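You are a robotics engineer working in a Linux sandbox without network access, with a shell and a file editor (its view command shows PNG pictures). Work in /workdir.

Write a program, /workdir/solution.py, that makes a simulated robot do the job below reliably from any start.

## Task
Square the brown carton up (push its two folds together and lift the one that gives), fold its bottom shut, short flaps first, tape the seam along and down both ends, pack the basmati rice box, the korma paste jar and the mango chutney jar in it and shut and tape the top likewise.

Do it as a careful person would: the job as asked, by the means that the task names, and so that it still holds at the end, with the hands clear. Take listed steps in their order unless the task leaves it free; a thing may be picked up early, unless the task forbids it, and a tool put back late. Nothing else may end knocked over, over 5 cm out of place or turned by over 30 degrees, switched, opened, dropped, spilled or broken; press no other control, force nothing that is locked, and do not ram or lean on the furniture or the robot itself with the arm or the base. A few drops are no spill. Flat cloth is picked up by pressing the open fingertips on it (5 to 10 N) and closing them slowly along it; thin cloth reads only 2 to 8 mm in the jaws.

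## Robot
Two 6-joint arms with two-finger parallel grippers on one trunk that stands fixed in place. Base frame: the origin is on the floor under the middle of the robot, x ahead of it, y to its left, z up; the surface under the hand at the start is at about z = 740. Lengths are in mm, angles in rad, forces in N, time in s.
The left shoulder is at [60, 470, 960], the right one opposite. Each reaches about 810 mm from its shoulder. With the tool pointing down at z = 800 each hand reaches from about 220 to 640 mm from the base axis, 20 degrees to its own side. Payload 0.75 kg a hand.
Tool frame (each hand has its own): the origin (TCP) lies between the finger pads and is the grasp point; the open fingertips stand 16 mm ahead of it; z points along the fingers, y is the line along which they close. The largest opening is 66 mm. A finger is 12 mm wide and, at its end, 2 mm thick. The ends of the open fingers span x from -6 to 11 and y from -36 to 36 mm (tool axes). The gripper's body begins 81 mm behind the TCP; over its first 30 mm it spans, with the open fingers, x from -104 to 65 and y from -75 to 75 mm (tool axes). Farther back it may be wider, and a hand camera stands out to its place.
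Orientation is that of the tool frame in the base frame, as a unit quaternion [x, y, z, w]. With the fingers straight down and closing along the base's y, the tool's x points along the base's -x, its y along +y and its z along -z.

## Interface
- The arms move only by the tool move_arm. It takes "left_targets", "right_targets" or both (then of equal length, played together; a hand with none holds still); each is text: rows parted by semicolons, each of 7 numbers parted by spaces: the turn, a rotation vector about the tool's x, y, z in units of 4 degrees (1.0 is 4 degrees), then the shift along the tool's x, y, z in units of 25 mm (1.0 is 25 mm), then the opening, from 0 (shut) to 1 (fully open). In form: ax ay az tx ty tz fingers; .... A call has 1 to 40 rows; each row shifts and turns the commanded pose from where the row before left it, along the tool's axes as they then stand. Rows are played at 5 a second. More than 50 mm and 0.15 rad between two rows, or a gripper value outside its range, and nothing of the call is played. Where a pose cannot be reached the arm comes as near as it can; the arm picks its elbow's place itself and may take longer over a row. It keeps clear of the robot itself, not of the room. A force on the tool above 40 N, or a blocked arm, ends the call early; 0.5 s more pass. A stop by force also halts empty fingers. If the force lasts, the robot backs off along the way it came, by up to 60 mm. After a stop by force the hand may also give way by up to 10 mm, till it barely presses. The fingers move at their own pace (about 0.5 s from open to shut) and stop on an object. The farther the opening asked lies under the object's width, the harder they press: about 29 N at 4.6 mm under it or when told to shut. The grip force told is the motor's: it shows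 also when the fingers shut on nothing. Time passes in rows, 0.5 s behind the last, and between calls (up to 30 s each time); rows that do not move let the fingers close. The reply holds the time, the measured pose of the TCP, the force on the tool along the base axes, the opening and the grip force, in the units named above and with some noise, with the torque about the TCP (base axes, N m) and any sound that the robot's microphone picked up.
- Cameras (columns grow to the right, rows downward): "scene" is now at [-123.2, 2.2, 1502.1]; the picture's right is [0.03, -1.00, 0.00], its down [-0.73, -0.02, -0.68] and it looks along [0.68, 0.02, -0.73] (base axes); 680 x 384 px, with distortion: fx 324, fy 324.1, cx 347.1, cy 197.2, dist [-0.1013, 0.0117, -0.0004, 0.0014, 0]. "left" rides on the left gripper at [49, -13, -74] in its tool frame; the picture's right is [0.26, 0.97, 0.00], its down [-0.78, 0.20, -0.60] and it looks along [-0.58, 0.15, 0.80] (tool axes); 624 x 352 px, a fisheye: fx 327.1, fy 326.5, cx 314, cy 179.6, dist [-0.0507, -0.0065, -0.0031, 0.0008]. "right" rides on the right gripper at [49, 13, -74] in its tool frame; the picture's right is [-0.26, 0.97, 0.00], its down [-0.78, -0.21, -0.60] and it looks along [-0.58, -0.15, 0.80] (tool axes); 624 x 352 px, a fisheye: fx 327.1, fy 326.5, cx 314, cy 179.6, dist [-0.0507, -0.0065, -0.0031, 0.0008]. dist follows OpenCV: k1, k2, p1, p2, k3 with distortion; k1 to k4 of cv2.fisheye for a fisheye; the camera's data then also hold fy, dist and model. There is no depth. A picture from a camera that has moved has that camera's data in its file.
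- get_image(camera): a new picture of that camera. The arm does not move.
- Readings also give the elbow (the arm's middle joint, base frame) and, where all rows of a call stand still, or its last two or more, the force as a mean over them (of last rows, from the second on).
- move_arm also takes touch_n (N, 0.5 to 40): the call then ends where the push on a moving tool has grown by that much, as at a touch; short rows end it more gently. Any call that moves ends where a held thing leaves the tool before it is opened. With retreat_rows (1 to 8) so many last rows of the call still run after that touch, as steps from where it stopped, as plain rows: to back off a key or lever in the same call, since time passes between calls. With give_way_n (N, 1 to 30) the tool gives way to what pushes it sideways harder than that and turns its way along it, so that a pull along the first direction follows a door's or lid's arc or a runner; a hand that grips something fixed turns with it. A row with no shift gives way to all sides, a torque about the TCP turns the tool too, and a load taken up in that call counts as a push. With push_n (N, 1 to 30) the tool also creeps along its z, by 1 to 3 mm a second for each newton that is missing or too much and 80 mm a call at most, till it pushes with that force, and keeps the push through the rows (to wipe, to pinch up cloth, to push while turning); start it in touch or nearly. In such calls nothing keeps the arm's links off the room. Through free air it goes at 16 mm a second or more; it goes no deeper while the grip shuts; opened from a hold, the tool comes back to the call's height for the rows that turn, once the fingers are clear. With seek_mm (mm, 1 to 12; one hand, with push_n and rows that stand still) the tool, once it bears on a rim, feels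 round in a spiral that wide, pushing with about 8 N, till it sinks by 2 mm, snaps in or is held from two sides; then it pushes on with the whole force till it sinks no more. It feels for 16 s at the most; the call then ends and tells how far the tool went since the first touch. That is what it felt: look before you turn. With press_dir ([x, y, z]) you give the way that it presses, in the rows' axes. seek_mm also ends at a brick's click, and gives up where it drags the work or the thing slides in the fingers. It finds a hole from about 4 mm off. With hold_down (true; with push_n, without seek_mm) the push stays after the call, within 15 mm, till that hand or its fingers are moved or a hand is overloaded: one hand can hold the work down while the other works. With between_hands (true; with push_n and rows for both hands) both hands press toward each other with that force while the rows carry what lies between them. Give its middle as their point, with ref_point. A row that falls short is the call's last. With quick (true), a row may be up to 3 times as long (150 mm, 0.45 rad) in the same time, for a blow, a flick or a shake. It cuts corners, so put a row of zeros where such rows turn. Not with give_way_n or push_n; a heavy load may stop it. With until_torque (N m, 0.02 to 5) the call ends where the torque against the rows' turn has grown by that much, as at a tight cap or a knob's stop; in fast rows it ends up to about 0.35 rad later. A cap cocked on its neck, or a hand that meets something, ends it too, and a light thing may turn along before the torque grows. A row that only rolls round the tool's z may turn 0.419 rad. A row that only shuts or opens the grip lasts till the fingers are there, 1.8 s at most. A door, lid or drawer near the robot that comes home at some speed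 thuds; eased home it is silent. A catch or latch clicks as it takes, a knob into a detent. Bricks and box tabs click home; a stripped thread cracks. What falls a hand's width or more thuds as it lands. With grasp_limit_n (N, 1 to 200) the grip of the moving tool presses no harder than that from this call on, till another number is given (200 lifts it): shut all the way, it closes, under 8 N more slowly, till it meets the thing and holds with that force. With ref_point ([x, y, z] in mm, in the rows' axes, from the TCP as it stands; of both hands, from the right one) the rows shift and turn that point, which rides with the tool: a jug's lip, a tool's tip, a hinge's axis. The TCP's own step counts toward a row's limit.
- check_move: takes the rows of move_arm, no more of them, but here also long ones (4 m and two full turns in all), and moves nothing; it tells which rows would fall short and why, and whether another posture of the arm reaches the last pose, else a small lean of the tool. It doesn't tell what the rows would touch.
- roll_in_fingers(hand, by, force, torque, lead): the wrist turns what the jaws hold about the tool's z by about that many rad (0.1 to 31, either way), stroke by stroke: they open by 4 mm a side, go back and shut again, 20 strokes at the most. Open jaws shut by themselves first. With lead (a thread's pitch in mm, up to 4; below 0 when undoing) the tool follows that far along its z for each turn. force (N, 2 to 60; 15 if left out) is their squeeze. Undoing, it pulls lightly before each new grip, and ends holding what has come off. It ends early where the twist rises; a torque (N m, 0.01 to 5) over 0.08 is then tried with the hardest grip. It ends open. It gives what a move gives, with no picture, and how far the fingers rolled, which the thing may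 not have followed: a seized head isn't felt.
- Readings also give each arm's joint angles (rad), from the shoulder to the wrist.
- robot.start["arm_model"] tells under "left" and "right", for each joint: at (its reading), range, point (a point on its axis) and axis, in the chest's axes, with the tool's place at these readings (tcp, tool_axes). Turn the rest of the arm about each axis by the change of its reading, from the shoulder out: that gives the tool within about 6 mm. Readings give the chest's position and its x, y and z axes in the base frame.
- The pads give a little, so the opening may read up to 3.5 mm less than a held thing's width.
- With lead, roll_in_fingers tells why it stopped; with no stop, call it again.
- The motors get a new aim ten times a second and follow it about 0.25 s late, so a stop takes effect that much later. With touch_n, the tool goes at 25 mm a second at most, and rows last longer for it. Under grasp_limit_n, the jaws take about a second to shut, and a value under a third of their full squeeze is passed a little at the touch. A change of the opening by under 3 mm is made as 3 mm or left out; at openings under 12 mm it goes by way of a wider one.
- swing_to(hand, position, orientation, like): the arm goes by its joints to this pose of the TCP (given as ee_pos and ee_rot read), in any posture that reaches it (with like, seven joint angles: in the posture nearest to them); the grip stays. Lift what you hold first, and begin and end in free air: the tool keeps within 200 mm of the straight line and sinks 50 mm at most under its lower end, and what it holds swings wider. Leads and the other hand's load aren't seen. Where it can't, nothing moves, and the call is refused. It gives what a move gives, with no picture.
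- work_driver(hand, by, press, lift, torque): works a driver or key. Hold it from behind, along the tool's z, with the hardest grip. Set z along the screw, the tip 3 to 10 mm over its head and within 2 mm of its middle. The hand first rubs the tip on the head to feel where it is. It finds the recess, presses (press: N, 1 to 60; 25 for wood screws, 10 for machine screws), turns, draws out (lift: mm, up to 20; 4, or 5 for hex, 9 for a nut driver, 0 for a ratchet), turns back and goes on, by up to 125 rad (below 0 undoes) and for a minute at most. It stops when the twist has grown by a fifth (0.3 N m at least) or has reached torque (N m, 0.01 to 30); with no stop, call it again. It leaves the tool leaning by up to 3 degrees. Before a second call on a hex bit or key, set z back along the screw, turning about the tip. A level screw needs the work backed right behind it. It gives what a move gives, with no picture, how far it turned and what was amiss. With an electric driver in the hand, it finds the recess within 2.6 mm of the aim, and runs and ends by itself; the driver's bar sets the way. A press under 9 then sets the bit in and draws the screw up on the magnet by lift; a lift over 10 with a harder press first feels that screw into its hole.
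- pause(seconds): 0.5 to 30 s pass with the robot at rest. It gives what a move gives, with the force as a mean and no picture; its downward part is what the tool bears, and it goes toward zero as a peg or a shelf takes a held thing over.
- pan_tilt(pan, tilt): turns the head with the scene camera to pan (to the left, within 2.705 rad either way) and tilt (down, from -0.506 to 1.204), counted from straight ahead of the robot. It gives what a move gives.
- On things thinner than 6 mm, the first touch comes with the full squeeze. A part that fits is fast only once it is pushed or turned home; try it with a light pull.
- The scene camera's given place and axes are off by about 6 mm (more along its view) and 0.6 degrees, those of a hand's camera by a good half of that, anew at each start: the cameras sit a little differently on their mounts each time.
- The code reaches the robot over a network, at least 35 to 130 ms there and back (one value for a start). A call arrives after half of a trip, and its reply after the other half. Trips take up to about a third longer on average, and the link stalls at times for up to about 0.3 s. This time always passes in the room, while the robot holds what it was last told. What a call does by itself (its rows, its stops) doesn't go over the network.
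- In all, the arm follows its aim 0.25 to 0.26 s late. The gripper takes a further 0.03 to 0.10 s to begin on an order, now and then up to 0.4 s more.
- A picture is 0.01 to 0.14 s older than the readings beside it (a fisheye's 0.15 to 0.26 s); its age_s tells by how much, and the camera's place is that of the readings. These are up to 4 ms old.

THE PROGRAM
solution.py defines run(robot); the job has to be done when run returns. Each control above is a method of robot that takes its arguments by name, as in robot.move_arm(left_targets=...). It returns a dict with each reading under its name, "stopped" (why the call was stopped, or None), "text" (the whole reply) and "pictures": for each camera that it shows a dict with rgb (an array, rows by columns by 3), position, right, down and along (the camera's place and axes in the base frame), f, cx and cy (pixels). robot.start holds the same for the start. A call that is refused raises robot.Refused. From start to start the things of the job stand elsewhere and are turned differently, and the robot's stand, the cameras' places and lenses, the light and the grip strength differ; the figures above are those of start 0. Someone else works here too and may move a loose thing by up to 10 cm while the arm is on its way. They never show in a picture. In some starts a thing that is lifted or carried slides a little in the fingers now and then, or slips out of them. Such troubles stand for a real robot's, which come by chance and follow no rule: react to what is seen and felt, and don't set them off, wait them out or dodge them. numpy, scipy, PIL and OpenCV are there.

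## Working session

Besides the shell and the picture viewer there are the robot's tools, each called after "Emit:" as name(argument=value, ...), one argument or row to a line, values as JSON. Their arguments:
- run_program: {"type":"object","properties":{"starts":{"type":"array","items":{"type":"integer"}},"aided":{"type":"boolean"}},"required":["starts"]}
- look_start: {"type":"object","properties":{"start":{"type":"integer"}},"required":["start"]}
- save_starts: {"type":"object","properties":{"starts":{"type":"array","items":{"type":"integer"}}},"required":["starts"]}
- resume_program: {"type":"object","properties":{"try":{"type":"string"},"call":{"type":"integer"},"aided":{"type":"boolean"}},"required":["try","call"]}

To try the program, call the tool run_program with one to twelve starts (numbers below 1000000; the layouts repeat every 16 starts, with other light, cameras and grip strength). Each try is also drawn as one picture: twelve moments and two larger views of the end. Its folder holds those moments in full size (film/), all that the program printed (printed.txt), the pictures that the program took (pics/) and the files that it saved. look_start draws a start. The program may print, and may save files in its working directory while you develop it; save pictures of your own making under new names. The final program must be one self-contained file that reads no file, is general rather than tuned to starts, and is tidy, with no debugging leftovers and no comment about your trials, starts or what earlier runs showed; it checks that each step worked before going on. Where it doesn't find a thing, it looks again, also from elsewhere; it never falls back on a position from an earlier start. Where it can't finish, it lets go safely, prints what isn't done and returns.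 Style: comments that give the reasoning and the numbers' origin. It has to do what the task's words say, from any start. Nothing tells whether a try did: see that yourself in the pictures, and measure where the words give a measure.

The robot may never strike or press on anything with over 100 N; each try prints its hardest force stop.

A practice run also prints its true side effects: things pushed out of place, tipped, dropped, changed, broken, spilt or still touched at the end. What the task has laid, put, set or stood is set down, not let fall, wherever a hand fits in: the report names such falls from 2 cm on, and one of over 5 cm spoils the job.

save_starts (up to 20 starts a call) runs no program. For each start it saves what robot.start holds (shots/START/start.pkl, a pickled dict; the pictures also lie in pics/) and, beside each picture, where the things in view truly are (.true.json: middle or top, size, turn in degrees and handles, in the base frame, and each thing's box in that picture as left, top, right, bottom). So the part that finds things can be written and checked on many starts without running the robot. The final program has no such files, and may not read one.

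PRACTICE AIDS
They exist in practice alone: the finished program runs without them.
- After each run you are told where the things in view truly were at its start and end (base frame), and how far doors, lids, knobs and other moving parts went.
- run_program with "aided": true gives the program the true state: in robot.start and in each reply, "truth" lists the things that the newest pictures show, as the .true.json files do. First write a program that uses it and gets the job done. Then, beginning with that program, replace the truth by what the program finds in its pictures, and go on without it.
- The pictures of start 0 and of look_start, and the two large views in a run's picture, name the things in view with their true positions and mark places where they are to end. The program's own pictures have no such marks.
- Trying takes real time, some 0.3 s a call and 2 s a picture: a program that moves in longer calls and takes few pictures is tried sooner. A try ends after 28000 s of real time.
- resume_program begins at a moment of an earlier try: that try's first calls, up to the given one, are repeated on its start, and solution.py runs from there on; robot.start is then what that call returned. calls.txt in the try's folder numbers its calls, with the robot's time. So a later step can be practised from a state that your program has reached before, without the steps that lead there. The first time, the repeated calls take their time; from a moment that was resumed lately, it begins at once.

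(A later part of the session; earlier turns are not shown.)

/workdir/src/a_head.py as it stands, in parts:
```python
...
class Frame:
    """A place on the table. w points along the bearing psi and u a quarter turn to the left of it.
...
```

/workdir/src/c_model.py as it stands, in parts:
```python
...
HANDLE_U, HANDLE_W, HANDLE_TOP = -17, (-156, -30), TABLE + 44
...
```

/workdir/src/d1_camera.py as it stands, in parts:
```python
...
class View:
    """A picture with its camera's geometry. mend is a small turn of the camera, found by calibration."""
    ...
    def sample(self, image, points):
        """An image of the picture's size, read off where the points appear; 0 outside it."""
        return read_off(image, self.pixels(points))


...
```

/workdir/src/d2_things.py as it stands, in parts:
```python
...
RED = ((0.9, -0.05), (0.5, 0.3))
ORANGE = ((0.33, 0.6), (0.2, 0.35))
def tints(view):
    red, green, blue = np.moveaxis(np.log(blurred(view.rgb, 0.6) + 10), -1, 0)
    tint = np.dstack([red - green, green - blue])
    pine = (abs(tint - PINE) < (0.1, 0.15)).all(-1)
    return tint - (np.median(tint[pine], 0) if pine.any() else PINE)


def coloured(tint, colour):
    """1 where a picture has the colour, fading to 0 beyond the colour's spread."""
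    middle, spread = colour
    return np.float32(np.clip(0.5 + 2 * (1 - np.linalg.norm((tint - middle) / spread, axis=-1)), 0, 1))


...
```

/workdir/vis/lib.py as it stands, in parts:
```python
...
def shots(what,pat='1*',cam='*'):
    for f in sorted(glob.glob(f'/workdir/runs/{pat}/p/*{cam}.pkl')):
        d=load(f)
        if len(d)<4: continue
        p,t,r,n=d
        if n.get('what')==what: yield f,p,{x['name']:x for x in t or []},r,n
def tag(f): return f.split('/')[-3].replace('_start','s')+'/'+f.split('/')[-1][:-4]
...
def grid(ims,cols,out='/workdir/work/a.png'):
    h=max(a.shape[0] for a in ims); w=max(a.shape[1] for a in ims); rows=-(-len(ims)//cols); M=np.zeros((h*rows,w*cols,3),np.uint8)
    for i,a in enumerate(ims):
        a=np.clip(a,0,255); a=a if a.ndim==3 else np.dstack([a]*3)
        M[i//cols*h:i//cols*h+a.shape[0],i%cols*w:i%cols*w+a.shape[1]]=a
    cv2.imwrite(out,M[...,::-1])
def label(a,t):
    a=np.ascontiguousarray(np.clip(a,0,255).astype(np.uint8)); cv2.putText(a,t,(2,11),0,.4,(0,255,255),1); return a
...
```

```bash
cd /workdir && grep -v '^  \[' runs/111_start33/log.txt | grep -v 'score\|^--' | sed 's/\[ \+/[/g; s/  \+/ /g' | cut -c1-200 | head -130
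```

```text
 [12] calibrate 0.1s: [-0.67, -0.17, 0.17]
 [13] carton 1.1s: lying [388. -138.7] psi -8.4 sh 2 flaps [0 0 0 0 0 0 0 0] | err [0.6 -5.4] 1.4 true sh 2 [0 0 0 0 0 0 0 0] tilt 0
 [14] goods 0.2s: r [536. 127. 0.] 176 err [-12. 5.] 3 z 773 tilt 0 | k [410. 55. 0.] 0 err [-9. 3.] 0 z 773 tilt 0 | m [388. 162. 0.] 0 err [-1. 5.] 0 z 773 tilt 0
== 1 make_room @12 t=17 real 28
 [15] room 0.0s: 
 [18] good_under_hand 0.1s: m [390. 159.5 0.2] -30 err [1. 2.5] 0 z 773 tilt 0
 [33] carton 0.3s: lying [388.5 -141.8] psi -9.2 sh 2 flaps [0 0 0 0 0 0 0 0]
 [34] goods 0.1s: r [536. 127. 0.] 176 err [-12. 5.] 3 z 773 tilt 0 | k [413. 52. 0.] 0 err [-6. 0.] 0 z 773 tilt 0 | m [271. 189. 0.] 0 err [-2. 4.] 0 z 773 tilt 0
== 2 make_room @32 t=49 real 79
 [35] room 0.0s: 
 [38] good_under_hand 0.1s: k [419.5 55.1 0.2] -35 err [0.5 3.1] 0 z 773 tilt 0
 [52] carton 0.2s: lying [387.8 -138.7] psi -8.4 sh 2 flaps [0 0 0 0 0 0 0 0] | err [0.5 -5.6] 1.5 true sh 2 [0 0 0 0 0 0 0 0] tilt 0
 [53] goods 0.2s: r [536. 127. 0.] 176 err [-12. 5.] 3 z 773 tilt 0 | k [435. 211. 0.] 0 err [-7. 2.] 0 z 773 tilt 0 | m [271. 189. 0.] 0 err [-2. 4.] 0 z 773 tilt 0
== 3 make_room @51 t=80 real 129
 [54] room 0.0s: 
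 [57] good_under_hand 0.3s: r [545.9 124.9 -0.5] 176 err [-2.1 2.9] 3 z 773 tilt 0
 [70] carton 0.3s: lying [387.8 -138.7] psi -8.4 sh 2 flaps [0 0 0 0 0 0 0 0] | err [0.5 -5.6] 1.5 true sh 2 [0 0 0 0 0 0 0 0] tilt 0
 [71] goods 0.2s: r [342. 285. 0.] 132 err [-6. 5.] 0 z 773 tilt 0 | k [434. 211. 0.] 0 err [-8. 2.] 0 z 773 tilt 0 | m [271. 189. 0.] 0 err [-2. 4.] 0 z 773 tilt 0
 [72] gun 0.0s: [417.2 -514.4] 12 err [-3.8 -2.4] 2
== 4 fetch @69 t=110 real 177
 [76] carton_by_hands 0.2s: lying [387.8 -137.5] psi -8.2 sh 2 flaps [0 0 0 0 0 0 0 0] | err [2.1 -5.7] 1.5 true sh 2 [0 0 0 0 0 0 0 0] tilt 0
 [84] carton 0.4s: lying [403.5 -83.1] psi -1.5 sh 2 flaps [0 0 0 0 0 0 0 0] | err [2.6 -5.8] 1.5 true sh 2 [0 0 0 0 0 0 0 0] tilt 0
 [85] goods 0.2s: r [342. 285. 0.] 132 err [-6. 5.] 0 z 773 tilt 0 | k [435. 211. 0.] 0 err [-7. 2.] 0 z 773 tilt 0 | m [271. 189. 0.] 0 err [-2. 4.] 0 z 773 tilt 0
 [86] gun 0.0s: [417.2 -514.4] 12 err [-3.8 -2.4] 2
== 5 open_up @83 t=138 real 214
 [89] carton_by_hands 0.2s: lying [403.6 -86.8] psi -1.7 sh 2 flaps [0 0 0 0 0 0 0 0] | err [-0.8 -5.2] 1.0 true sh 2 [0 0 0 0 0 0 0 0] tilt 0
 [102] carton_by_hands 0.3s: lying [402.3 -64. ] psi -0.1 sh 24 flaps [0 0 0 0 0 0 0 0] | err [-11.5 -8.2] 1.3 true sh 2 [0 0 0 0 0 0 0 0] tilt 10 EYE-OFF
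 [107] carton 0.7s: lying [404.7 -50. ] psi -1.2 sh 2 flaps [0 0 0 0 0 0 0 0] | err [3.9 -4.6] 0.6 true sh 2 [0 0 0 0 0 0 0 0] tilt 0
 [108] goods 0.2s: r [342. 285. 0.] 132 err [-6. 5.] 0 z 773 tilt 0 | k [439. 212. 0.] 0 err [-3. 3.] 0 z 773 tilt 0 | m [271. 189. 0.] 0 err [-2. 4.] 0 z 773 tilt 0
== 6 make_room @106 t=176 real 280
 [109] room 0.0s: 
 [112] good_under_hand 0.1s: k [441.9 211. 0.6] -20 err [-0.1 2. ] 0 z 773 tilt 0
 [126] carton 0.3s: lying [404.2 -55. ] psi -1.2 sh 2 flaps [0 0 0 0 0 0 0 0] | err [-1.1 -4.9] 0.7 true sh 2 [0 0 0 0 0 0 0 0] tilt 0
 [127] goods 0.2s: r [342. 285. 0.] 132 err [-6. 5.] 0 z 773 tilt 0 | k [466. 211. 0.] 0 err [-8. 2.] 0 z 773 tilt 0 | m [271. 189. 0.] 0 err [-2. 4.] 0 z 773 tilt 0
 [128] gun 0.1s: [417.2 -514.4] 12 err [-3.8 -2.4] 2
== 7 fetch @125 t=205 real 325
 [131] carton_by_hands 0.3s: lying [403.5 -49.5] psi -0.7 sh 2 flaps [0 0 0 0 0 0 0 0] | err [4.6 -5.3] 1.3 true sh 2 [0 0 0 0 0 0 0 0] tilt 0
 [139] carton 0.5s: lying [413.1 -81. ] psi -0.6 sh 2 flaps [0 0 0 0 0 0 0 0] | err [-1.2 -3.1] 0.3 true sh 2 [0 0 0 0 0 0 0 0] tilt 0
 [140] goods 0.2s: r [342. 285. 0.] 132 err [-6. 5.] 0 z 773 tilt 0 | k [467. 211. 0.] 0 err [-7. 2.] 0 z 773 tilt 0 | m [271. 189. 0.] 0 err [-2. 4.] 0 z 773 tilt 0
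 [141] gun 0.1s: [417.2 -514.4] 12 err [-3.8 -2.4] 2
== 8 open_up @138 t=229 real 359
 [144] carton_by_hands 0.3s: lying [413.1 -80.4] psi -0.4 sh 2 flaps [0 0 0 0 0 0 0 0] | err [-0.6 -3.2] 0.5 true sh 2 [0 0 0 0 0 0 0 0] tilt 0
 [157] carton_by_hands 0.4s: lying [416.2 -54.3] psi -1.7 sh 37 flaps [0 0 0 0 0 0 0 0] | err [1.5 -5.5] 0.1 true sh 35 [0 0 1 0 0 0 1 0] tilt 0
 [164] carton 0.9s: lying [416.8 -54.9] psi -1.4 sh 35 flaps [0 0 0 0 0 0 0 0] | err [2. -4.4] 0.4 true sh 35 [0 0 1 0 0 0 1 0] tilt 0
== 9 stand_up @163 t=274 real 432
 [167] carton_by_hands 0.7s: lying [414.9 -54.9] psi -1.7 sh 37 flaps [0 0 0 0 0 0 0 0] | err [1.9 -6.2] 0.3 true sh 35 [0 0 1 0 0 0 1 0] tilt 0
 >>[171] stopped in row 4 (right hand): the held thing left the tool; the commanded pose is now the measured one
 [183] carton 1.3s: bottom up [344.5 -38.2] psi 1.2 sh 44 flaps [0 0 0 0 0 0 0 0] | err [1.9 -0.9] 0.0 true sh 43 [0 0 1 -1 0 0 1 0] tilt 0
== 10 fold_short_bottom @182 t=307 real 490
 [186] carton_by_hands 0.7s: bottom up [345.1 -37. ] psi 0.6 sh 44 flaps [0 0 0 0 0 0 0 0] | err [2.7 -0.2] -0.8 true sh 43 [0 0 1 -1 0 0 1 0] tilt 0
 [192] carton_by_hands 0.5s: bottom up [337.6 -50.1] psi 60.6 sh 84 flaps [0 0 0 0 0 0 0 0] | err [3.5 -0.7] 0.5 true sh 85 [0 0 0 -1 0 0 -1 4] tilt 0
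 [194] carton_by_hands 0.5s: bottom up [341.5 -48.6] psi 59.6 sh 85 flaps [0 0 0 0 0 0 0 0] | err [2.5 1.9] -0.2 true sh 87 [0 -1 0 -1 0 0 -1 4] tilt 0
 [196] carton_by_hands 0.5s: bottom up [342. -52.] psi 58.6 sh 90 flaps [0 0 0 0 0 0 0 0] | err [1.4 1.5] -0.2 true sh 91 [0 -1 0 -1 0 0 2 0] tilt 0
 [210] carton 1.3s: bottom up [333.5 -43.6] psi 66.6 sh 90 flaps [84 84 0 0 0 0 0 0] | err [4.2 0.5] 0.6 true sh 90 [85 84 -2 -1 0 0 1 1] tilt 0
== 11 fold_long_bottom @209 t=374 real 632
 [213] carton_by_hands 0.3s: bottom up [332.9 -43.6] psi 66.9 sh 90 flaps [84 84 0 0 0 0 0 0] | err [4.1 0.2] 0.4 true sh 90 [85 84 -2 -1 0 0 1 1] tilt 0
 [219] carton 0.8s: bottom up [331.8 -46.8] psi 70.9 sh 90 flaps [90 90 48 48 0 0 0 0] | err [4.3 0.4] 0.6 true sh 90 [87 87 48 48 0 0 2 0] tilt 0
== 12 tape @218 t=398 real 664
 [223] carton_by_hands 0.3s: bottom up [333. -47.4] psi 71.1 sh 90 flaps [90 90 48 48 0 0 0 0] | err [2.7 0.2] 0.7 true sh 90 [87 87 48 48 0 0 2 0] tilt 0
 [230] carton 0.7s: bottom up [335.9 -49.2] psi 60.5 sh 90 flaps [90 90 48 48 0 0 0 0] | err [2.7 -0.2] 1.5 true sh 90 [87 87 48 47 0 0 0 1] tilt 0
 [231] gun 0.1s: [417.9 -513.7] 12 err [-3.1 -1.7] 2
 [234] carton_by_hands 0.3s: bottom up [334. -48.6] psi 60.7 sh 90 flaps [90 90 48 48 0 0 0 0] | err [4.3 -0.9] 1.4 true sh 90 [87 87 48 47 0 0 0 1] tilt 0
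 [237] carton_by_hands 0.1s: bottom up [335.2 -46.8] psi 60.2 sh 90 flaps [90 90 90 90 0 0 0 0] | err [4.6 -1.8] 1.2 true sh 90 [90 90 90 90 0 0 0 2] tilt 0
 [240] gun_under_hand 0.0s: [429.6 -501.5] 12 err [8.6 10.5] 2
 [248] roller 0.1s: [170.7 38.7 13.4] guess [176. 42. 12.] at [-174.2 -7.7 895.8] true [-173.3 -3.7 897.1]
 [250] roller 0.1s: [170.4 35.7 15.3] guess [170.7 38.7 13.4] at [-168.4 5.9 907.7] true [-165.9 7.3 910.1]
 [252] roller 0.1s: [170.4 34.5 16.4] guess [170.4 35.7 15.3] at [-165.3 1.3 896.9] true [-161.3 0.8 899.3]
 [254] roller 0.1s: [169.6 36.4 16.6] guess [170.4 34.5 16.4] at [-149.7 -2.6 867.2] true [-147.2 -2.5 868.3]
 [267] carton_by_hands 0.1s: bottom up [340.2 -49.9] psi 59.1 sh 90 flaps [90 90 90 90 0 0 0 0] | err [-1.7 0.7] 0.2 true sh 89 [90 90 90 90 0 0 2 0] tilt 0
 [268] roller 0.1s: [174.6 51.4 12.4] guess [169.6 36.4 16.6] at [33.8 -3.3 934. ] true [29.2 -0.3 936.8]
 [274] roller 0.2s: [187.8 53.3 -0.9] guess [187.6 53.4 2.4] at [110.9 -21. 933.9] true [119.8 -8.4 941.7]
 [276] roller 0.2s: [182.7 58.5 0.4] guess [187.8 53.3 -0.9] at [143.1 4.1 908.1] true [143.7 16.9 917.8]
 >>[286] heard: snap
 >>[293] heard: thud
 >>[293] stopped in row 4 (right hand): the held thing left the tool; the commanded pose is now the measured one
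tape: stopped in row 4 (right hand): the held thing left the tool; the commanded pose is now the measured one
!! [293] stopped in row 4 (right hand): the held thing left the tool; the commanded pose is now the measured one :: play:267 < swing:310 < put_gun_back:1606 < tape:1706
 [299] carton 1.8s: bottom up [333.3 -46.1] psi 59.4 sh 90 flaps [90 90 88 60 0 0 0 0] | err [4.7 -1.7] 1.3 true sh 89 [90 90 90 90 0 0 1 1] tilt 0
== 13 tape @298 t=564 real 1022
 [300] gun 0.0s: [439.1 -568.5] 22 err [-5.9 2.5] -8
 [303] carton_by_hands 0.3s: bottom up [333.9 -46.1] psi 59.2 sh 90 flaps [90 90 88 60 0 0 0 0] | err [3.5 -1. ] 0.5 true sh 89 [90 90 90 90 0 0 1 1] tilt 0
 [306] carton_by_hands 0.1s: bottom up [334. -52.4] psi 60.0 sh 90 flaps [90 90 90 90 0 0 0 0] | err [2.7 -0.4] 1.3 true sh 89 [90 90 90 90 0 0 3 0] tilt 0
 [309] gun_under_hand 0.0s: [457. -550.6] 33 err [12. 20.4] 4
 >>[312] stopped in row 5 (right hand): the force on the tool passed its limit at 40 N (the readings are from after the stop); the commanded pose is now the measured one
tape: stopped in row 5 (right hand): the force on the tool passed its limit at 40 N (the readings are from after the stop); the commanded pose is now the measured one
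!! [312] stopped in row 5 (right hand): the force on the tool passed its limit at 40 N (the readings are from after the stop); the commanded pose is now the measured one :: play:267 < glide:281 < shif
 [318] carton 1.6s: bottom up [334. -51.8] psi 59.6 sh 90 flaps [90 90 90 60 0 0 0 0] | err [2.8 -0.2] 0.8 true sh 89 [90 90 90 90 0 0 2 0] tilt 0
== 14 tape @317 t=602 real 1081
 [319] gun 0.1s: [456.9 -570.8] 24 err [-6.1 0.2] -5
 [322] carton_by_hands 0.3s: bottom up [333.5 -51.5] psi 59.8 sh 90 flaps [90 90 90 60 0 0 0 0] | err [3.3 -0.4] 1.0 true sh 89 [90 90 90 90 0 0 2 0] tilt 0
 [325] carton_by_hands 0.1s: bottom up [330.4 -63.9] psi 60.2 sh 90 flaps [90 90 90 90 0 0 0 0] | err [2.2 -1.7] 1.1 true sh 89 [90 90 90 90 0 0 7 -3] tilt 0
 [328] gun_under_hand 0.0s: [475.4 -550.8] 33 err [12.4 20.2] 4
 [336] roller 0.1s: [188.3 34.8 7.9] guess [176. 42. 12.] at [-169.9 -12.6 878.6] true [-170.9 5. 888.7]
 [338] roller 0.1s: [189.5 26.4 7.7] guess [188.3 34.8 7.9] at [-172. -0.4 905.3] true [-164.5 16.2 921.6]
 [340] roller 0.1s: [189.3 15.5 28.7] guess [189.5 26.4 7.7] at [-175.9 21.6 897.1] true [-160.3 17. 916.9]
 [342] roller 0.1s: [194.1 3. 15.4] guess [189.3 15.5 28.7] at [-159.6 -16.5 853.6] true [-133.1 -6.2 885.1]
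 >>[348] heard: snap, rip
 [355] carton_by_hands 0.1s: bottom up [332. -60.5] psi 60.5 sh 90 flaps [90 90 90 90 0 0 0 0] | err [3.1 0.2] 1.4 true sh 89 [90 90 90 90 0 0 5 -1] tilt 0
 [356] roller 0.1s: [181.6 35.2 17. ] guess [194.1 3. 15.4] at [45.2 3.9 934. ] true [56.5 0.2 935.4]
 [362] roller 0.2s: [194.8 43. 2.7] guess [194.6 37.2 7. ] at [120.9 -18.4 929.6] true [130.8 -12.7 928.5]
 [364] roller 0.2s: [184.6 55.8 19. ] guess [194.8 43. 2.7] at [158.7 20.1 904.5] true [152.6 10.7 908.8]
 >>[373] heard: snap
 [390] carton 0.6s: bottom up [335.6 -56.1] psi 61.8 sh 90 flaps [90 90 90 60 0 0 0 0] | err [3.9 -0.6] 0.9 true sh 89 [90 90 90 90 0 0 1 1] tilt 0
 [394] tape_on 0.1s: (np.float64(1.0), 64, 68)
 [395] carton 0.3s: bottom up [335.6 -56.1] psi 61.8 sh 90 flaps [90 90 90 90 0 0 0 0] | err [3.9 -0.6] 0.9 true sh 89 [90 90 90 90 0 0 1 1] tilt 0
== 15 tip_over @394 t=764 real 1415
 [398] carton_by_hands 0.2s: bottom up [336.3 -56.5] psi 62.0 sh 90 flaps [90 90 90 90 0 0 0 0] | err [3.2 -0.8] 1.4 true sh 89 [90 90 90 90 0 0 1 1] tilt 0
 [406] carton 0.5s: on its side [348.4 -25.7] psi 58.6 sh 90 flaps [90 90 90 90 0 0 0 0]
== 16 set_upright @405 t=793 real 1456
 [409] carton_by_hands 0.2s: on its side [347.2 -25.7] psi 58.6 sh 90 flaps [90 90 90 90 0 0 0 0] | err [5.5 -1.4] 0.5 true sh 89 [90 90 90 90 1 0 1 1] tilt 0
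 [417] carton 0.6s: upright [342.6 -64.1] psi 58.9 sh 90 flaps [90 90 90 90 0 0 0 0] | err [2.2 -1.2] -0.0 true sh 89 [90 90 90 90 1 0 0 1] tilt 1
== 17 splay @416 t=818 real 1500
 [425] carton 0.7s: upright [339. -62.6] psi 59.5 sh 90 flaps [90 90 90 90 -39 -39 0 0] | err [6.4 -1.1] 0.6 true sh 89 [90 90 90 90 -39 -35 0 1] tilt 1
 [433] carton 0.7s: upright [340.2 -59.5] psi 60.6 sh 90 flaps [90 90 90 90 -35 -35 -36 -40] | err [5. -0.3] 0.5 true sh 89 [90 90 90 90 -39 -35 -35 -41] tilt 0
 [434] goods 0.2s: r [342. 285. 0.] 132 err [-6. 5.] 0 z 773 tilt 0 | k [466. 211. 0.] 0 err [-8. 2.] 0 z 773 tilt 0 | m [271. 189. 0.] 0 err [-2. 4.] 0 z 773 tilt 0
== 18 pack @432 t=864 real 1562
 [437] good_under_hand 0.4s: r [346.8 282.5 -1.2] 134 err [-1.2 2.5] 2 z 773 tilt 0
 [449] carton 0.4s: upright [323.4 -50.7] psi 58.2 sh 90 flaps [90 90 90 90 -35 -35 -36 -40] | err [4. -0.5] 0.3 true sh 89 [90 90 90 90 -39 -34 -35 -40] tilt 1
 [450] goods 0.1s: k [467. 211. 0.] 0 err [-7. 2.] 0 z 773 tilt 0 | m [271. 189. 0.] 0 err [-2. 4.] 0 z 773 tilt 0
== 19 pack @448 t=898 real 1616
 [453] good_under_hand 0.1s: k [474.9 210.2 -0.9] -17 err [0.9 1.2] 0 z 773 tilt 0
 [468] carton 0.4s: upright [318.4 -46.4] psi 57.8 sh 90 flaps [90 90 90 90 -35 -35 -36 -40] | err [3.9 -0.7] 0.8 true sh 89 [90 90 90 90 -39 -34 -35 -41] tilt 1
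 [469] goods 0.0s: m [271. 189. 0.] 0 err [-2. 4.] 0 z 773 tilt 0
== 20 pack @467 t=936 real 1681
 [472] good_under_hand 0.1s: m [274.1 187.9 -0.1] -36 err [1.1 2.9] 0 z 773 tilt 0
 [485] carton 0.3s: upright [317.9 -46.1] psi 57.8 sh 90 flaps [90 90 90 90 -35 -35 -36 -40] | err [4.1 -0.5] 0.5 true sh 89 [90 90 90 90 -39 -34 -35 -40] tilt 1
 [486] goods 0.0s: 
== 21 fold_top @484 t=974 real 1757
 [489] carton_by_hands 0.2s: upright [317.4 -45.9] psi 57.8 sh 90 flaps [90 90 90 90 -35 -35 -36 -40] | err [4.8 -0.2] 0.4 true sh 89 [90 90 90 90 -39 -34 -35 -40] tilt 0
 [507] carton 0.8s: upright [322.2 -40.9] psi 60.7 sh 90 flaps [90 90 90 90 89 81 44 48]
```

View /workdir/runs/111_start33/film.png

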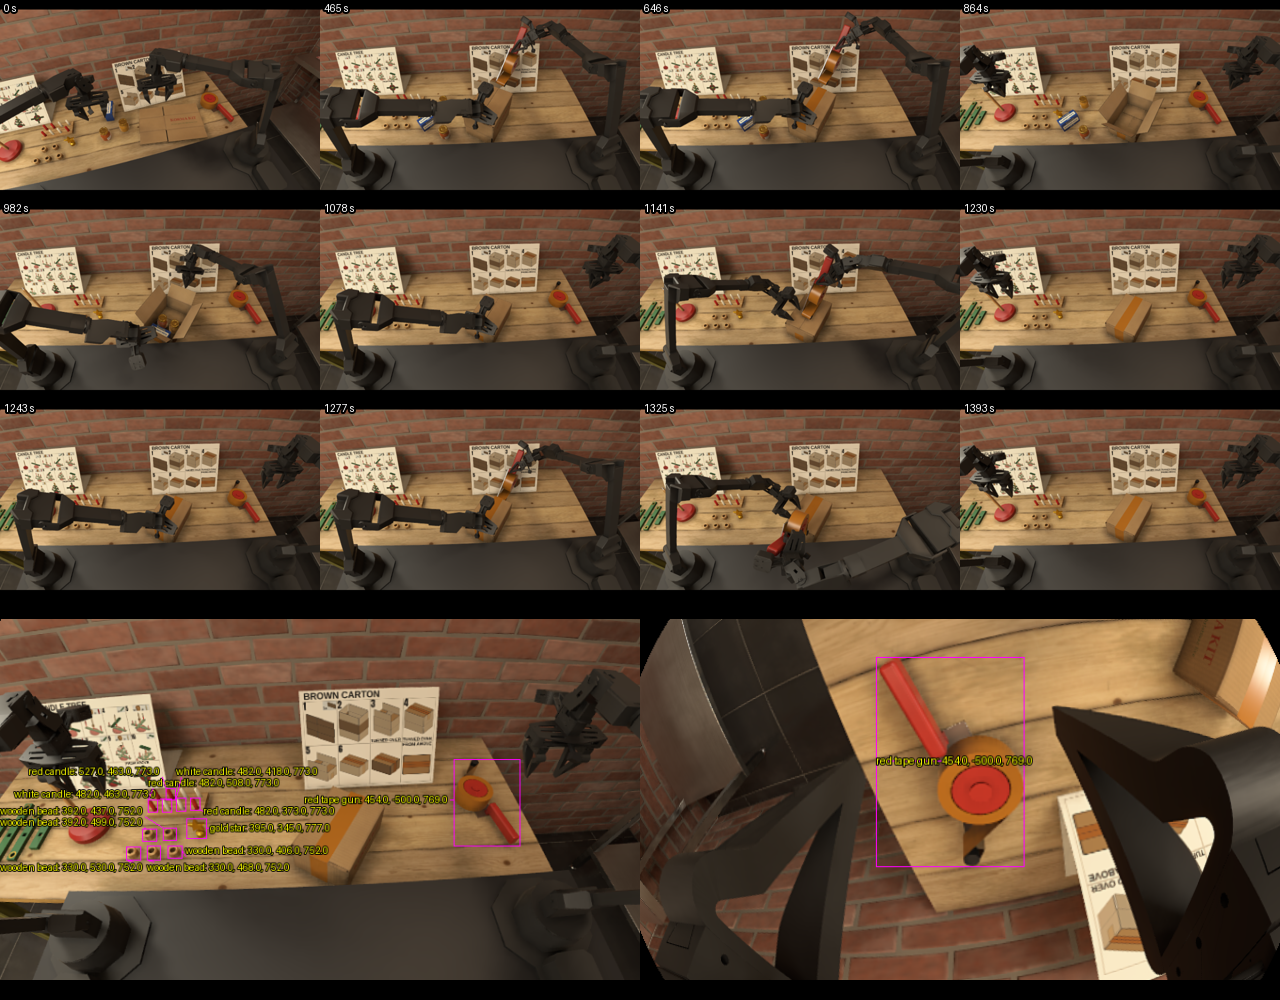

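```bash
cd /workdir && ./sl 32 12 13 111 | grep -v score | head -50; ./sl 33 13 13 111 | grep -v score | tail -14;  grep -h "gun_under_hand\| gun " runs/111_*/log.txt | grep -v score | cut -c1-100
```

```text
== 12 tape @211 t=364 real 618
 [213] gun 0.1s: [437.3 -521. ] 2 err [-0.7 2. ] 1
 [214] l [225 108 1012] e[-2 5 -7] F[-3 7 -1] w65.7 | (341,-40) 56 bbf=48 fbf=49 lbf=87 lw=89 rbf=87
 [215] l [270 5 1002] e[-3 1 -6] F[-1 4 2] w65.7 | (341,-40) 56 bbf=48 fbf=49 lbf=87 lw=89 rbf=87
 [216] carton_by_hands 0.3s: bottom up [338.8 -39.3] psi 57.5 sh 90 flaps [90 90 48 48 0 0 0 0] | err [2.7 -0.4] 1.4 true sh 89 [87 87 49 48 -1 -1 1 0] tilt 0
 [217] l [271 0 936] e[-1 -4 10] F[-2 0 16] w65.0 | (342,-40) 56 fbf=87 lw=89
 [218] l [273 0 936] e[0 -3 10] F[-1 -1 15] w44.8 | (341,-43) 56 ftf=2 lw=89
 [219] carton_by_hands 0.1s: bottom up [340.1 -41.5] psi 57.5 sh 90 flaps [90 90 90 90 0 0 0 0] | err [1.2 0.7] 1.4 true sh 89 [90 90 89 90 -1 -1 2 0] tilt 0
 [220] r [389 -538 966] e[-2 1 -2] F[3 -1 2] w59.7 | (341,-43) 56 ftf=2 lw=89
 [221] r [389 -540 825] e[-2 -1 -3] F[0 0 5] w59.7 | (341,-43) 56 ftf=2 lw=89
 [222] gun_under_hand 0.0s: [480.5 -521.9] 2 err [42.5 1.1] 1
 [223] r [430 -540 810] e[-4 0 -2] F[-8 2 6] w59.7 | (341,-43) 56 ftf=2 lw=89
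 >>[224] stopped in row 5 (right hand): the force on the tool passed its limit at 40 N (the readings are from after the stop); the commanded pose is now the measured
 [224] r [445 -543 807] e[11 -3 39] F[4 0 -6] w59.7 | (341,-44) 56 ftf=3 lw=89
tape: stopped in row 5 (right hand): the force on the tool passed its limit at 40 N (the readings are from after the stop); the commanded pose is now the measured on
!! [224] stopped in row 5 (right hand): the force on the tool passed its limit at 40 N (the readings are from after the stop); the commanded pose is now the measured
 [226] l [272 0 1036] e[0 -3 -4] F[0 -2 -6] w43.7 | (340,-43) 57 bbf=53 fbf=52 ftf=2 lw=88
 [227] r [445 -544 1031] e[0 -1 -9] F[1 1 -6] w59.7 | (340,-43) 57 bbf=53 fbf=52 ftf=2 lw=88
 [228] l [302 470 1056] e[29 466 16] F[8 0 3] w43.7 | 
 [229] r [299 -470 1052] e[-146 73 12] F[1 -2 -5] w59.7 | 
-- @229
 [230] carton 2.3s: bottom up [338.4 -41.9] psi 58.0 sh 90 flaps [90 90 56 52 0 0 0 0]
== 13 tape @229 t=398 real 676
 [231] gun 0.1s: [457.8 -522.8] -1 err [-1.2 2.2] 1
 [232] l [224 105 1010] e[-2 4 -9] F[-2 7 -1] w65.7 | (340,-43) 57 bbf=53 fbf=52 ftf=2 lw=88
 [233] l [267 3 1000] e[-3 3 -8] F[-2 3 1] w65.7 | (340,-43) 57 bbf=53 fbf=52 ftf=2 lw=88
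 [234] carton_by_hands 0.4s: bottom up [339.6 -42.5] psi 58.0 sh 90 flaps [90 90 56 52 0 0 0 0] | err [0.2 0.1] 1.0 true sh 88 [88 88 52 53 -1 -1 2 0] tilt 0
 [235] l [270 -3 936] e[0 -3 10] F[-2 2 15] w65.0 | (340,-42) 57 fbf=87 lw=88
 [236] l [271 -3 936] e[0 -3 10] F[-1 -2 14] w44.8 | (340,-45) 57 ftf=2 lw=88
 [237] carton_by_hands 0.1s: bottom up [340.2 -43.2] psi 58.2 sh 90 flaps [90 90 90 90 0 0 0 0] | err [0.2 1.4] 1.3 true sh 88 [90 90 89 90 -1 -1 2 0] tilt 0
 [238] r [410 -538 966] e[0 1 -2] F[1 -1 3] w59.7 | (340,-44) 57 ftf=2 lw=88
 [239] r [411 -538 826] e[0 1 -2] F[2 0 4] w59.7 | (340,-44) 57 ftf=2 lw=88
 [240] gun_under_hand 0.0s: [499.9 -526.4] -2 err [40.9 -1.4] 0
 [241] r [448 -541 810] e[-5 1 -3] F[-8 0 4] w59.7 | (340,-44) 57 ftf=2 lw=88
 >>[242] stopped in row 5 (right hand): the force on the tool passed its limit at 40 N (the readings are from after the stop); the commanded pose is now the measured
 [242] r [465 -544 806] e[13 -2 38] F[3 -1 -7] w59.7 | (340,-45) 57 ftf=2 lw=88
tape: stopped in row 5 (right hand): the force on the tool passed its limit at 40 N (the readings are from after the stop); the commanded pose is now the measured on
!! [242] stopped in row 5 (right hand): the force on the tool passed its limit at 40 N (the readings are from after the stop); the commanded pose is now the measured
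 [244] l [270 1 1038] e[-1 0 -2] F[1 -2 -5] w43.7 | (338,-44) 58 bbf=53 fbf=52 ftf=2 lw=88
 [245] r [462 -544 1032] e[-3 0 -8] F[3 0 -6] w59.7 | (338,-44) 58 bbf=53 fbf=52 ftf=2 lw=88
 [246] l [303 470 1056] e[32 469 16] F[8 -1 2] w43.7 | 
 [247] r [299 -470 1052] e[-166 74 12] F[1 -2 -5] w59.7 | 
-- @247
 [248] carton 2.1s: bottom up [337.9 -44.2] psi 58.6 sh 90 flaps [90 90 56 52 0 0 0 0]
 [308] r [401 -602 827] e[0 -1 -1] F[2 -2 3] w59.1 | (337,-53) 59 ftf=3 lw=89
 [309] gun_under_hand 0.0s: [457. -550.6] 33 err [12. 20.4] 4
 [310] r [422 -589 808] e[-5 1 -5] F[-5 4 3] w59.1 | (337,-53) 59 ftf=3 lw=89
 [311] r [428 -590 808] e[-4 2 -5] F[-6 4 4] w59.1 | (337,-53) 59 ftf=3 lw=89
 >>[312] stopped in row 5 (right hand): the force on the tool passed its limit at 40 N (the readings are from after the stop); the commanded pose is now the measured
 [312] r [435 -592 797] e[3 -1 29] F[3 -3 -5] w62.1 | (337,-54) 59 ftf=3 lw=89
tape: stopped in row 5 (right hand): the force on the tool passed its limit at 40 N (the readings are from after the stop); the commanded pose is now the measured on
!! [312] stopped in row 5 (right hand): the force on the tool passed its limit at 40 N (the readings are from after the stop); the commanded pose is now the measured
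 [314] l [264 -7 1037] e[-1 -1 -3] F[0 -2 -5] w43.7 | (337,-53) 59 ftf=2 lw=89
 [315] r [434 -590 1036] e[-1 2 -4] F[1 -1 -6] w59.1 | (337,-53) 59 ftf=2 lw=89
 [316] l [302 470 1056] e[37 476 16] F[6 -1 2] w43.7 | 
 [317] r [302 -470 1056] e[-133 122 16] F[6 -1 2] w59.1 | 
-- @317
 [318] carton 1.6s: bottom up [334. -51.8] psi 59.6 sh 90 flaps [90 90 90 60 0 0 0 0] | err [2.8 -0.2] 0.8 true sh 89 [90 90 90 90 0 0 2 0] tilt 0
   [73] gun 0.0s: [ 437.3 -521. ] 2 err [-0.7  2. ] 1
   [104] gun 0.1s: [ 437.3 -521. ] 2 err [-0.7  2. ] 1
   [118] gun 0.1s: [ 437.3 -521. ] 2 err [-0.7  2. ] 1
   [133] gun 0.1s: [ 437.3 -521. ] 2 err [-0.7  2. ] 1
   [213] gun 0.1s: [ 437.3 -521. ] 2 err [-0.7  2. ] 1
   [222] gun_under_hand 0.0s: [ 480.5 -521.9] 2 err [42.5  1.1] 1
   [231] gun 0.1s: [ 457.8 -522.8] -1 err [-1.2  2.2] 1
   [240] gun_under_hand 0.0s: [ 499.9 -526.4] -2 err [40.9 -1.4] 0
   [249] gun 0.1s: [ 480.2 -524.5] -5 err [-0.8  2.5] 1
   [258] gun_under_hand 0.0s: [ 520.9 -533. ] -6 err [39.9 -6. ] -0
   [268] gun 0.1s: [ 509.9 -528.9] -10 err [0.9 3.1] 0
   [72] gun 0.0s: [ 417.2 -514.4] 12 err [-3.8 -2.4] 2
   [86] gun 0.0s: [ 417.2 -514.4] 12 err [-3.8 -2.4] 2
   [128] gun 0.1s: [ 417.2 -514.4] 12 err [-3.8 -2.4] 2
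   [141] gun 0.1s: [ 417.2 -514.4] 12 err [-3.8 -2.4] 2
   [231] gun 0.1s: [ 417.9 -513.7] 12 err [-3.1 -1.7] 2
   [240] gun_under_hand 0.0s: [ 429.6 -501.5] 12 err [ 8.6 10.5] 2
   [300] gun 0.0s: [ 439.1 -568.5] 22 err [-5.9  2.5] -8
   [309] gun_under_hand 0.0s: [ 457.  -550.6] 33 err [12.  20.4] 4
   [319] gun 0.1s: [ 456.9 -570.8] 24 err [-6.1  0.2] -5
   [328] gun_under_hand 0.0s: [ 475.4 -550.8] 33 err [12.4 20.2] 4
   [519] gun 0.1s: [ 435.2 -507.9] 12 err [-2.8 -2.9] 1
   [529] gun_under_hand 0.0s: [ 447.7 -495.4] 12 err [9.7 9.6] 1
   [603] gun 0.0s: [ 446.4 -504.2] 12 err [-2.6 -3.2] 1
   [613] gun_under_hand 0.0s: [ 459.  -491.8] 12 err [10.   9.2] 1
   [55] gun 0.1s: [ 446.3 -615.8] 8 err [-10.7   2.2] -0
   [68] gun 0.1s: [ 439.5 -607.2] 5 err [-17.5  10.8] -4
   [100] gun 0.1s: [ 446.3 -615.8] 8 err [-10.7   2.2] -0
   [117] gun 0.1s: [ 446.3 -616.1] 8 err [-10.7   1.9] -0
   [131] gun 0.1s: [ 446.3 -616.1] 8 err [-10.7   1.9] -0
   [36] gun 0.0s: [ 451.7 -477.9] 10 err [-2.3 -6.9] 0
   [50] gun 0.1s: [ 451.7 -477.9] 10 err [-2.3 -6.9] 0
   [131] gun 0.1s: [ 451.7 -477.9] 10 err [-2.3 -6.9] 0
   [140] gun_under_hand 0.0s: [ 474.4 -480.1] 7 err [20.4 -9.1] -3
   [215] gun 0.1s: [ 455.4 -472.2] 10 err [-1.6 -6.2] 0
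   [224] gun_under_hand 0.0s: [ 477.3 -475.4] 7 err [20.3 -9.4] -3
   [268] gun 0.1s: [ 462.9 -464.9] 11 err [-2.1 -6.9] 0
   [277] gun_under_hand 0.0s: [ 484.6 -467.1] 8 err [19.6 -9.1] -3
   [331] gun 0.1s: [ 468.2 -456.9] 12 err [-2.8 -5.9] 0
   [340] gun_under_hand 0.0s: [ 491.3 -459.6] 9 err [20.3 -8.6] -3
   [54] gun 0.0s: [ 395.4 -512.9] 12 err [-10.6   5.1] 0
   [69] gun 0.1s: [ 395.4 -512.9] 12 err [-10.6   5.1] 0
   [51] gun 0.1s: [ 446.3 -616.6] 6 err [-7.7  4.4] -4
   [63] gun 0.0s: [ 446.3 -616.6] 6 err [-7.7  4.4] -4
   [139] gun 0.1s: [ 446.3 -616.6] 6 err [-7.7  4.4] -4
   [148] gun_under_hand 0.0s: [ 468.5 -630.4] 7 err [14.5 -9.4] -3
   [175] gun 0.1s: [ 447.1 -610.5] 3 err [-8.9  6.5] -6
   [184] gun_under_hand 0.0s: [ 467.3 -628.3] 5 err [ 11.3 -11.3] -4
   [211] gun 0.1s: [ 451.5 -614.3] 10 err [-6.5  1.7] 2
   [220] gun_under_hand 0.0s: [ 476.9 -625.2] 5 err [18.9 -9.2] -3
   [294] gun 0.1s: [ 450.  -605.2] 5 err [-7.   1.8] 1
   [303] gun_under_hand 0.0s: [ 474.4 -617.9] 1 err [ 17.4 -10.9] -3
   [86] gun 0.1s: [ 405.2 -624.9] 13 err [ 1.2 -3.9] 3
   [98] gun 0.1s: [ 405.2 -624.9] 13 err [ 1.2 -3.9] 3
   [173] gun 0.1s: [ 405.2 -624.9] 13 err [ 1.2 -3.9] 3
   [182] gun_under_hand 0.0s: [ 418.9 -629.8] 8 err [14.9 -8.8] -2
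   [263] gun 0.1s: [ 420.2 -616.9] 13 err [ 1.2 -3.9] 2
   [272] gun_under_hand 0.0s: [ 434.4 -621.1] 10 err [15.4 -8.1] -1
   [316] gun 0.1s: [ 426.2 -607.4] 14 err [ 2.2 -3.4] 3
   [325] gun_under_hand 0.0s: [ 438.9 -612.5] 10 err [14.9 -8.5] -1
```

```bash
cd /workdir && cat work/pk.py | head -30; python3 work/pk.py /tmp/a.png 1 2 runs/111_start32/p/222r.pkl runs/111_start33/p/309r.pkl runs/111_start35/p/140r.pkl runs/111_start39/p/182r.pkl; sed -n 1,200p vis/lib.py
```

```text
# pk.py out scale cols files... : montage of pickled pictures
import sys,pickle,numpy as np,cv2
out,sc,cols=sys.argv[1],float(sys.argv[2]),int(sys.argv[3]); ims=[]
for f in sys.argv[4:]:
    crop=None
    if ':' in f: f,c=f.split(':'); crop=list(map(int,c.split(',')))
    a=pickle.load(open(f,'rb'))[0]['rgb']
    if crop: a=a[crop[1]:crop[3],crop[0]:crop[2]]
    a=cv2.resize(np.ascontiguousarray(a),None,fx=sc,fy=sc,interpolation=cv2.INTER_CUBIC); cv2.putText(a,f.replace('runs/','')[-24:],(2,12),0,.4,(255,255,0),1); ims.append(a)
h=max(a.shape[0] for a in ims); w=max(a.shape[1] for a in ims); rows=-(-len(ims)//cols)
M=np.zeros((h*rows,w*cols,3),np.uint8)
for i,a in enumerate(ims): M[i//cols*h:i//cols*h+a.shape[0],i%cols*w:i%cols*w+a.shape[1]]=a
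cv2.imwrite(out,M[...,::-1])
import glob,pickle,sys,os,time
for f in sorted(glob.glob('/workdir/src/[a-d]*.py')): exec(compile(open(f).read(),f,'exec'))
np.set_printoptions(precision=1,suppress=True,linewidth=200)
def load(f): return pickle.load(open(f,'rb'))
def shots(what,pat='1*',cam='*'):
    for f in sorted(glob.glob(f'/workdir/runs/{pat}/p/*{cam}.pkl')):
        d=load(f)
        if len(d)<4: continue
        p,t,r,n=d
        if n.get('what')==what: yield f,p,{x['name']:x for x in t or []},r,n
def tag(f): return f.split('/')[-3].replace('_start','s')+'/'+f.split('/')[-1][:-4]
def meas(r,h): return Pose(vec(*r[h+'_ee_pos']),Rotation.from_quat(r[h+'_ee_rot']).as_matrix())
def grid(ims,cols,out='/workdir/work/a.png'):
    h=max(a.shape[0] for a in ims); w=max(a.shape[1] for a in ims); rows=-(-len(ims)//cols); M=np.zeros((h*rows,w*cols,3),np.uint8)
    for i,a in enumerate(ims):
        a=np.clip(a,0,255); a=a if a.ndim==3 else np.dstack([a]*3)
        M[i//cols*h:i//cols*h+a.shape[0],i%cols*w:i%cols*w+a.shape[1]]=a
    cv2.imwrite(out,M[...,::-1])
def label(a,t):
    a=np.ascontiguousarray(np.clip(a,0,255).astype(np.uint8)); cv2.putText(a,t,(2,11),0,.4,(0,255,255),1); return a
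def first_truth(run,name):
    for f in sorted(glob.glob(f'{run}/p/*.pkl')):
        for x in load(f)[1] or []:
            if x['name']==name: return x
from functools import lru_cache
@lru_cache(None)
def mend_of(run,loud=False):
    fs=sorted(glob.glob(f'{run}/p/*s.pkl')); D=[load(f) for f in fs[:4]]
    cal=[d for d in D if len(d)>3 and d[3].get('what')=='calib']
    if not cal:
        src=open(f'{run}/solution.py').read().split('RESUME=(')
        return mend_of('/workdir/runs/'+src[1].split("'")[1]) if len(src)>1 else None
    empty=View(next(d for d in D if d[3].get('what')!='calib')[0]); pairs=[]
    for p,t,r,n in cal:
        for h in HANDS:
            q=fingertip_in(View(p),empty,meas(r,h))
            if q: pairs.append(q)
    M=camera_mend(empty,pairs)
    if loud: print(run[-12:],len(pairs),*[a-b for a,b in pairs],np.degrees(Rotation.from_matrix(M).as_rotvec()))
    return M
def view_of(f,p=None):
    p=p or load(f)[0]
    return View(p,mend_of(f.split('/p/')[0])) if f.endswith('s.pkl') else View(p)
def draw(v,c,img=None,col=(0,255,0),k=3):
    P,T,W=outline(c,v.eye,6); f=c.frame; px=v.pixels(f.c+P[:,:1]*f.u+P[:,1:2]*f.w+P[:,2:]*Z)
    if img is None: img=cv2.resize(np.uint8(v.rgb),None,fx=k,fy=k,interpolation=cv2.INTER_CUBIC)
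    for x,y in np.int32((px+.5)*k): cv2.circle(img,(x,y),1,col,-1)
    return img,px.mean(0)*k
def crop(img,c,w=400,h=330): return cv2.getRectSubPix(img,(w,h),(float(c[0]),float(c[1])))
```

View /tmp/a.png

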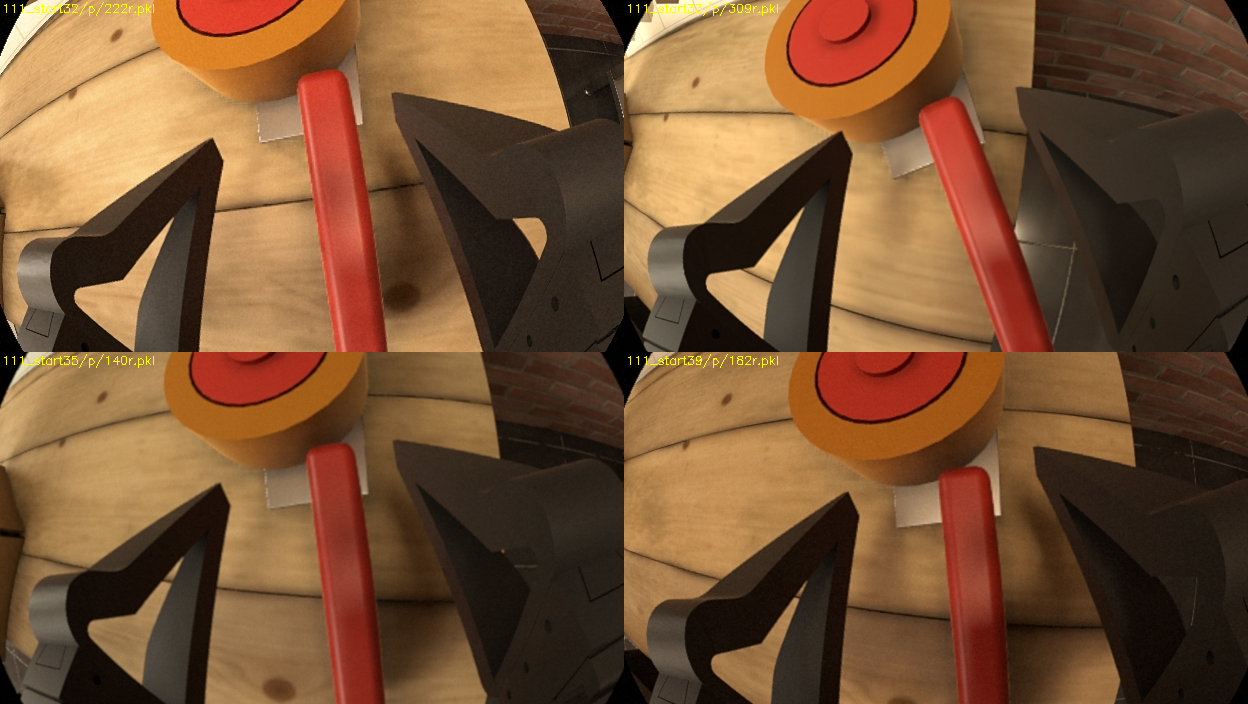

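```bash
cd /workdir && cat > vis/t8.py <<'EOF'
from lib import *
S=[]
seen=set()
for f,p,T,r,n in shots('gun hover','1[01]*','r'):
    k=f.split('/')[-3]
    if k in seen and '111' not in k: continue
    seen.add(k)
    g=n['args'][0]['a'] if 'args' in n else n['guess']
    S.append((f,View(p),Frame(*g),T))
print(len(S))
if __name__=='__main__':
    ims=[]
    for f,v,g,T in [s for s in S if any(x in s[0] for x in ('111_start32/p/222','33/p/309','33/p/240','35/p/140','38/p/148','39/p/182'))]:
        g=Frame(T['red tape gun']['centre'],T['red tape gun']['yaw'])
        w,u=np.mgrid[110:-170:-1,90:-90:-1]
        P=g.c+u[...,None]*g.u+w[...,None]*g.w+HANDLE_TOP*Z
        t=tints(v); rgb=v.sample(v.rgb,P)
        red = (rgb[..., 0] > 1.75 * rgb[..., 1]) & (rgb[..., 0] > 40) & (rgb[..., 1] < 2.2 * rgb[..., 2] + 8)
        ims+=[label(rgb,tag(f)),red*255.,np.dstack([v.sample(coloured(t,RED),P),v.sample(coloured(t,ORANGE),P),0*u])*255]
    grid(ims,9)
EOF
cd vis && python3 t8.py
```

```text
22
```

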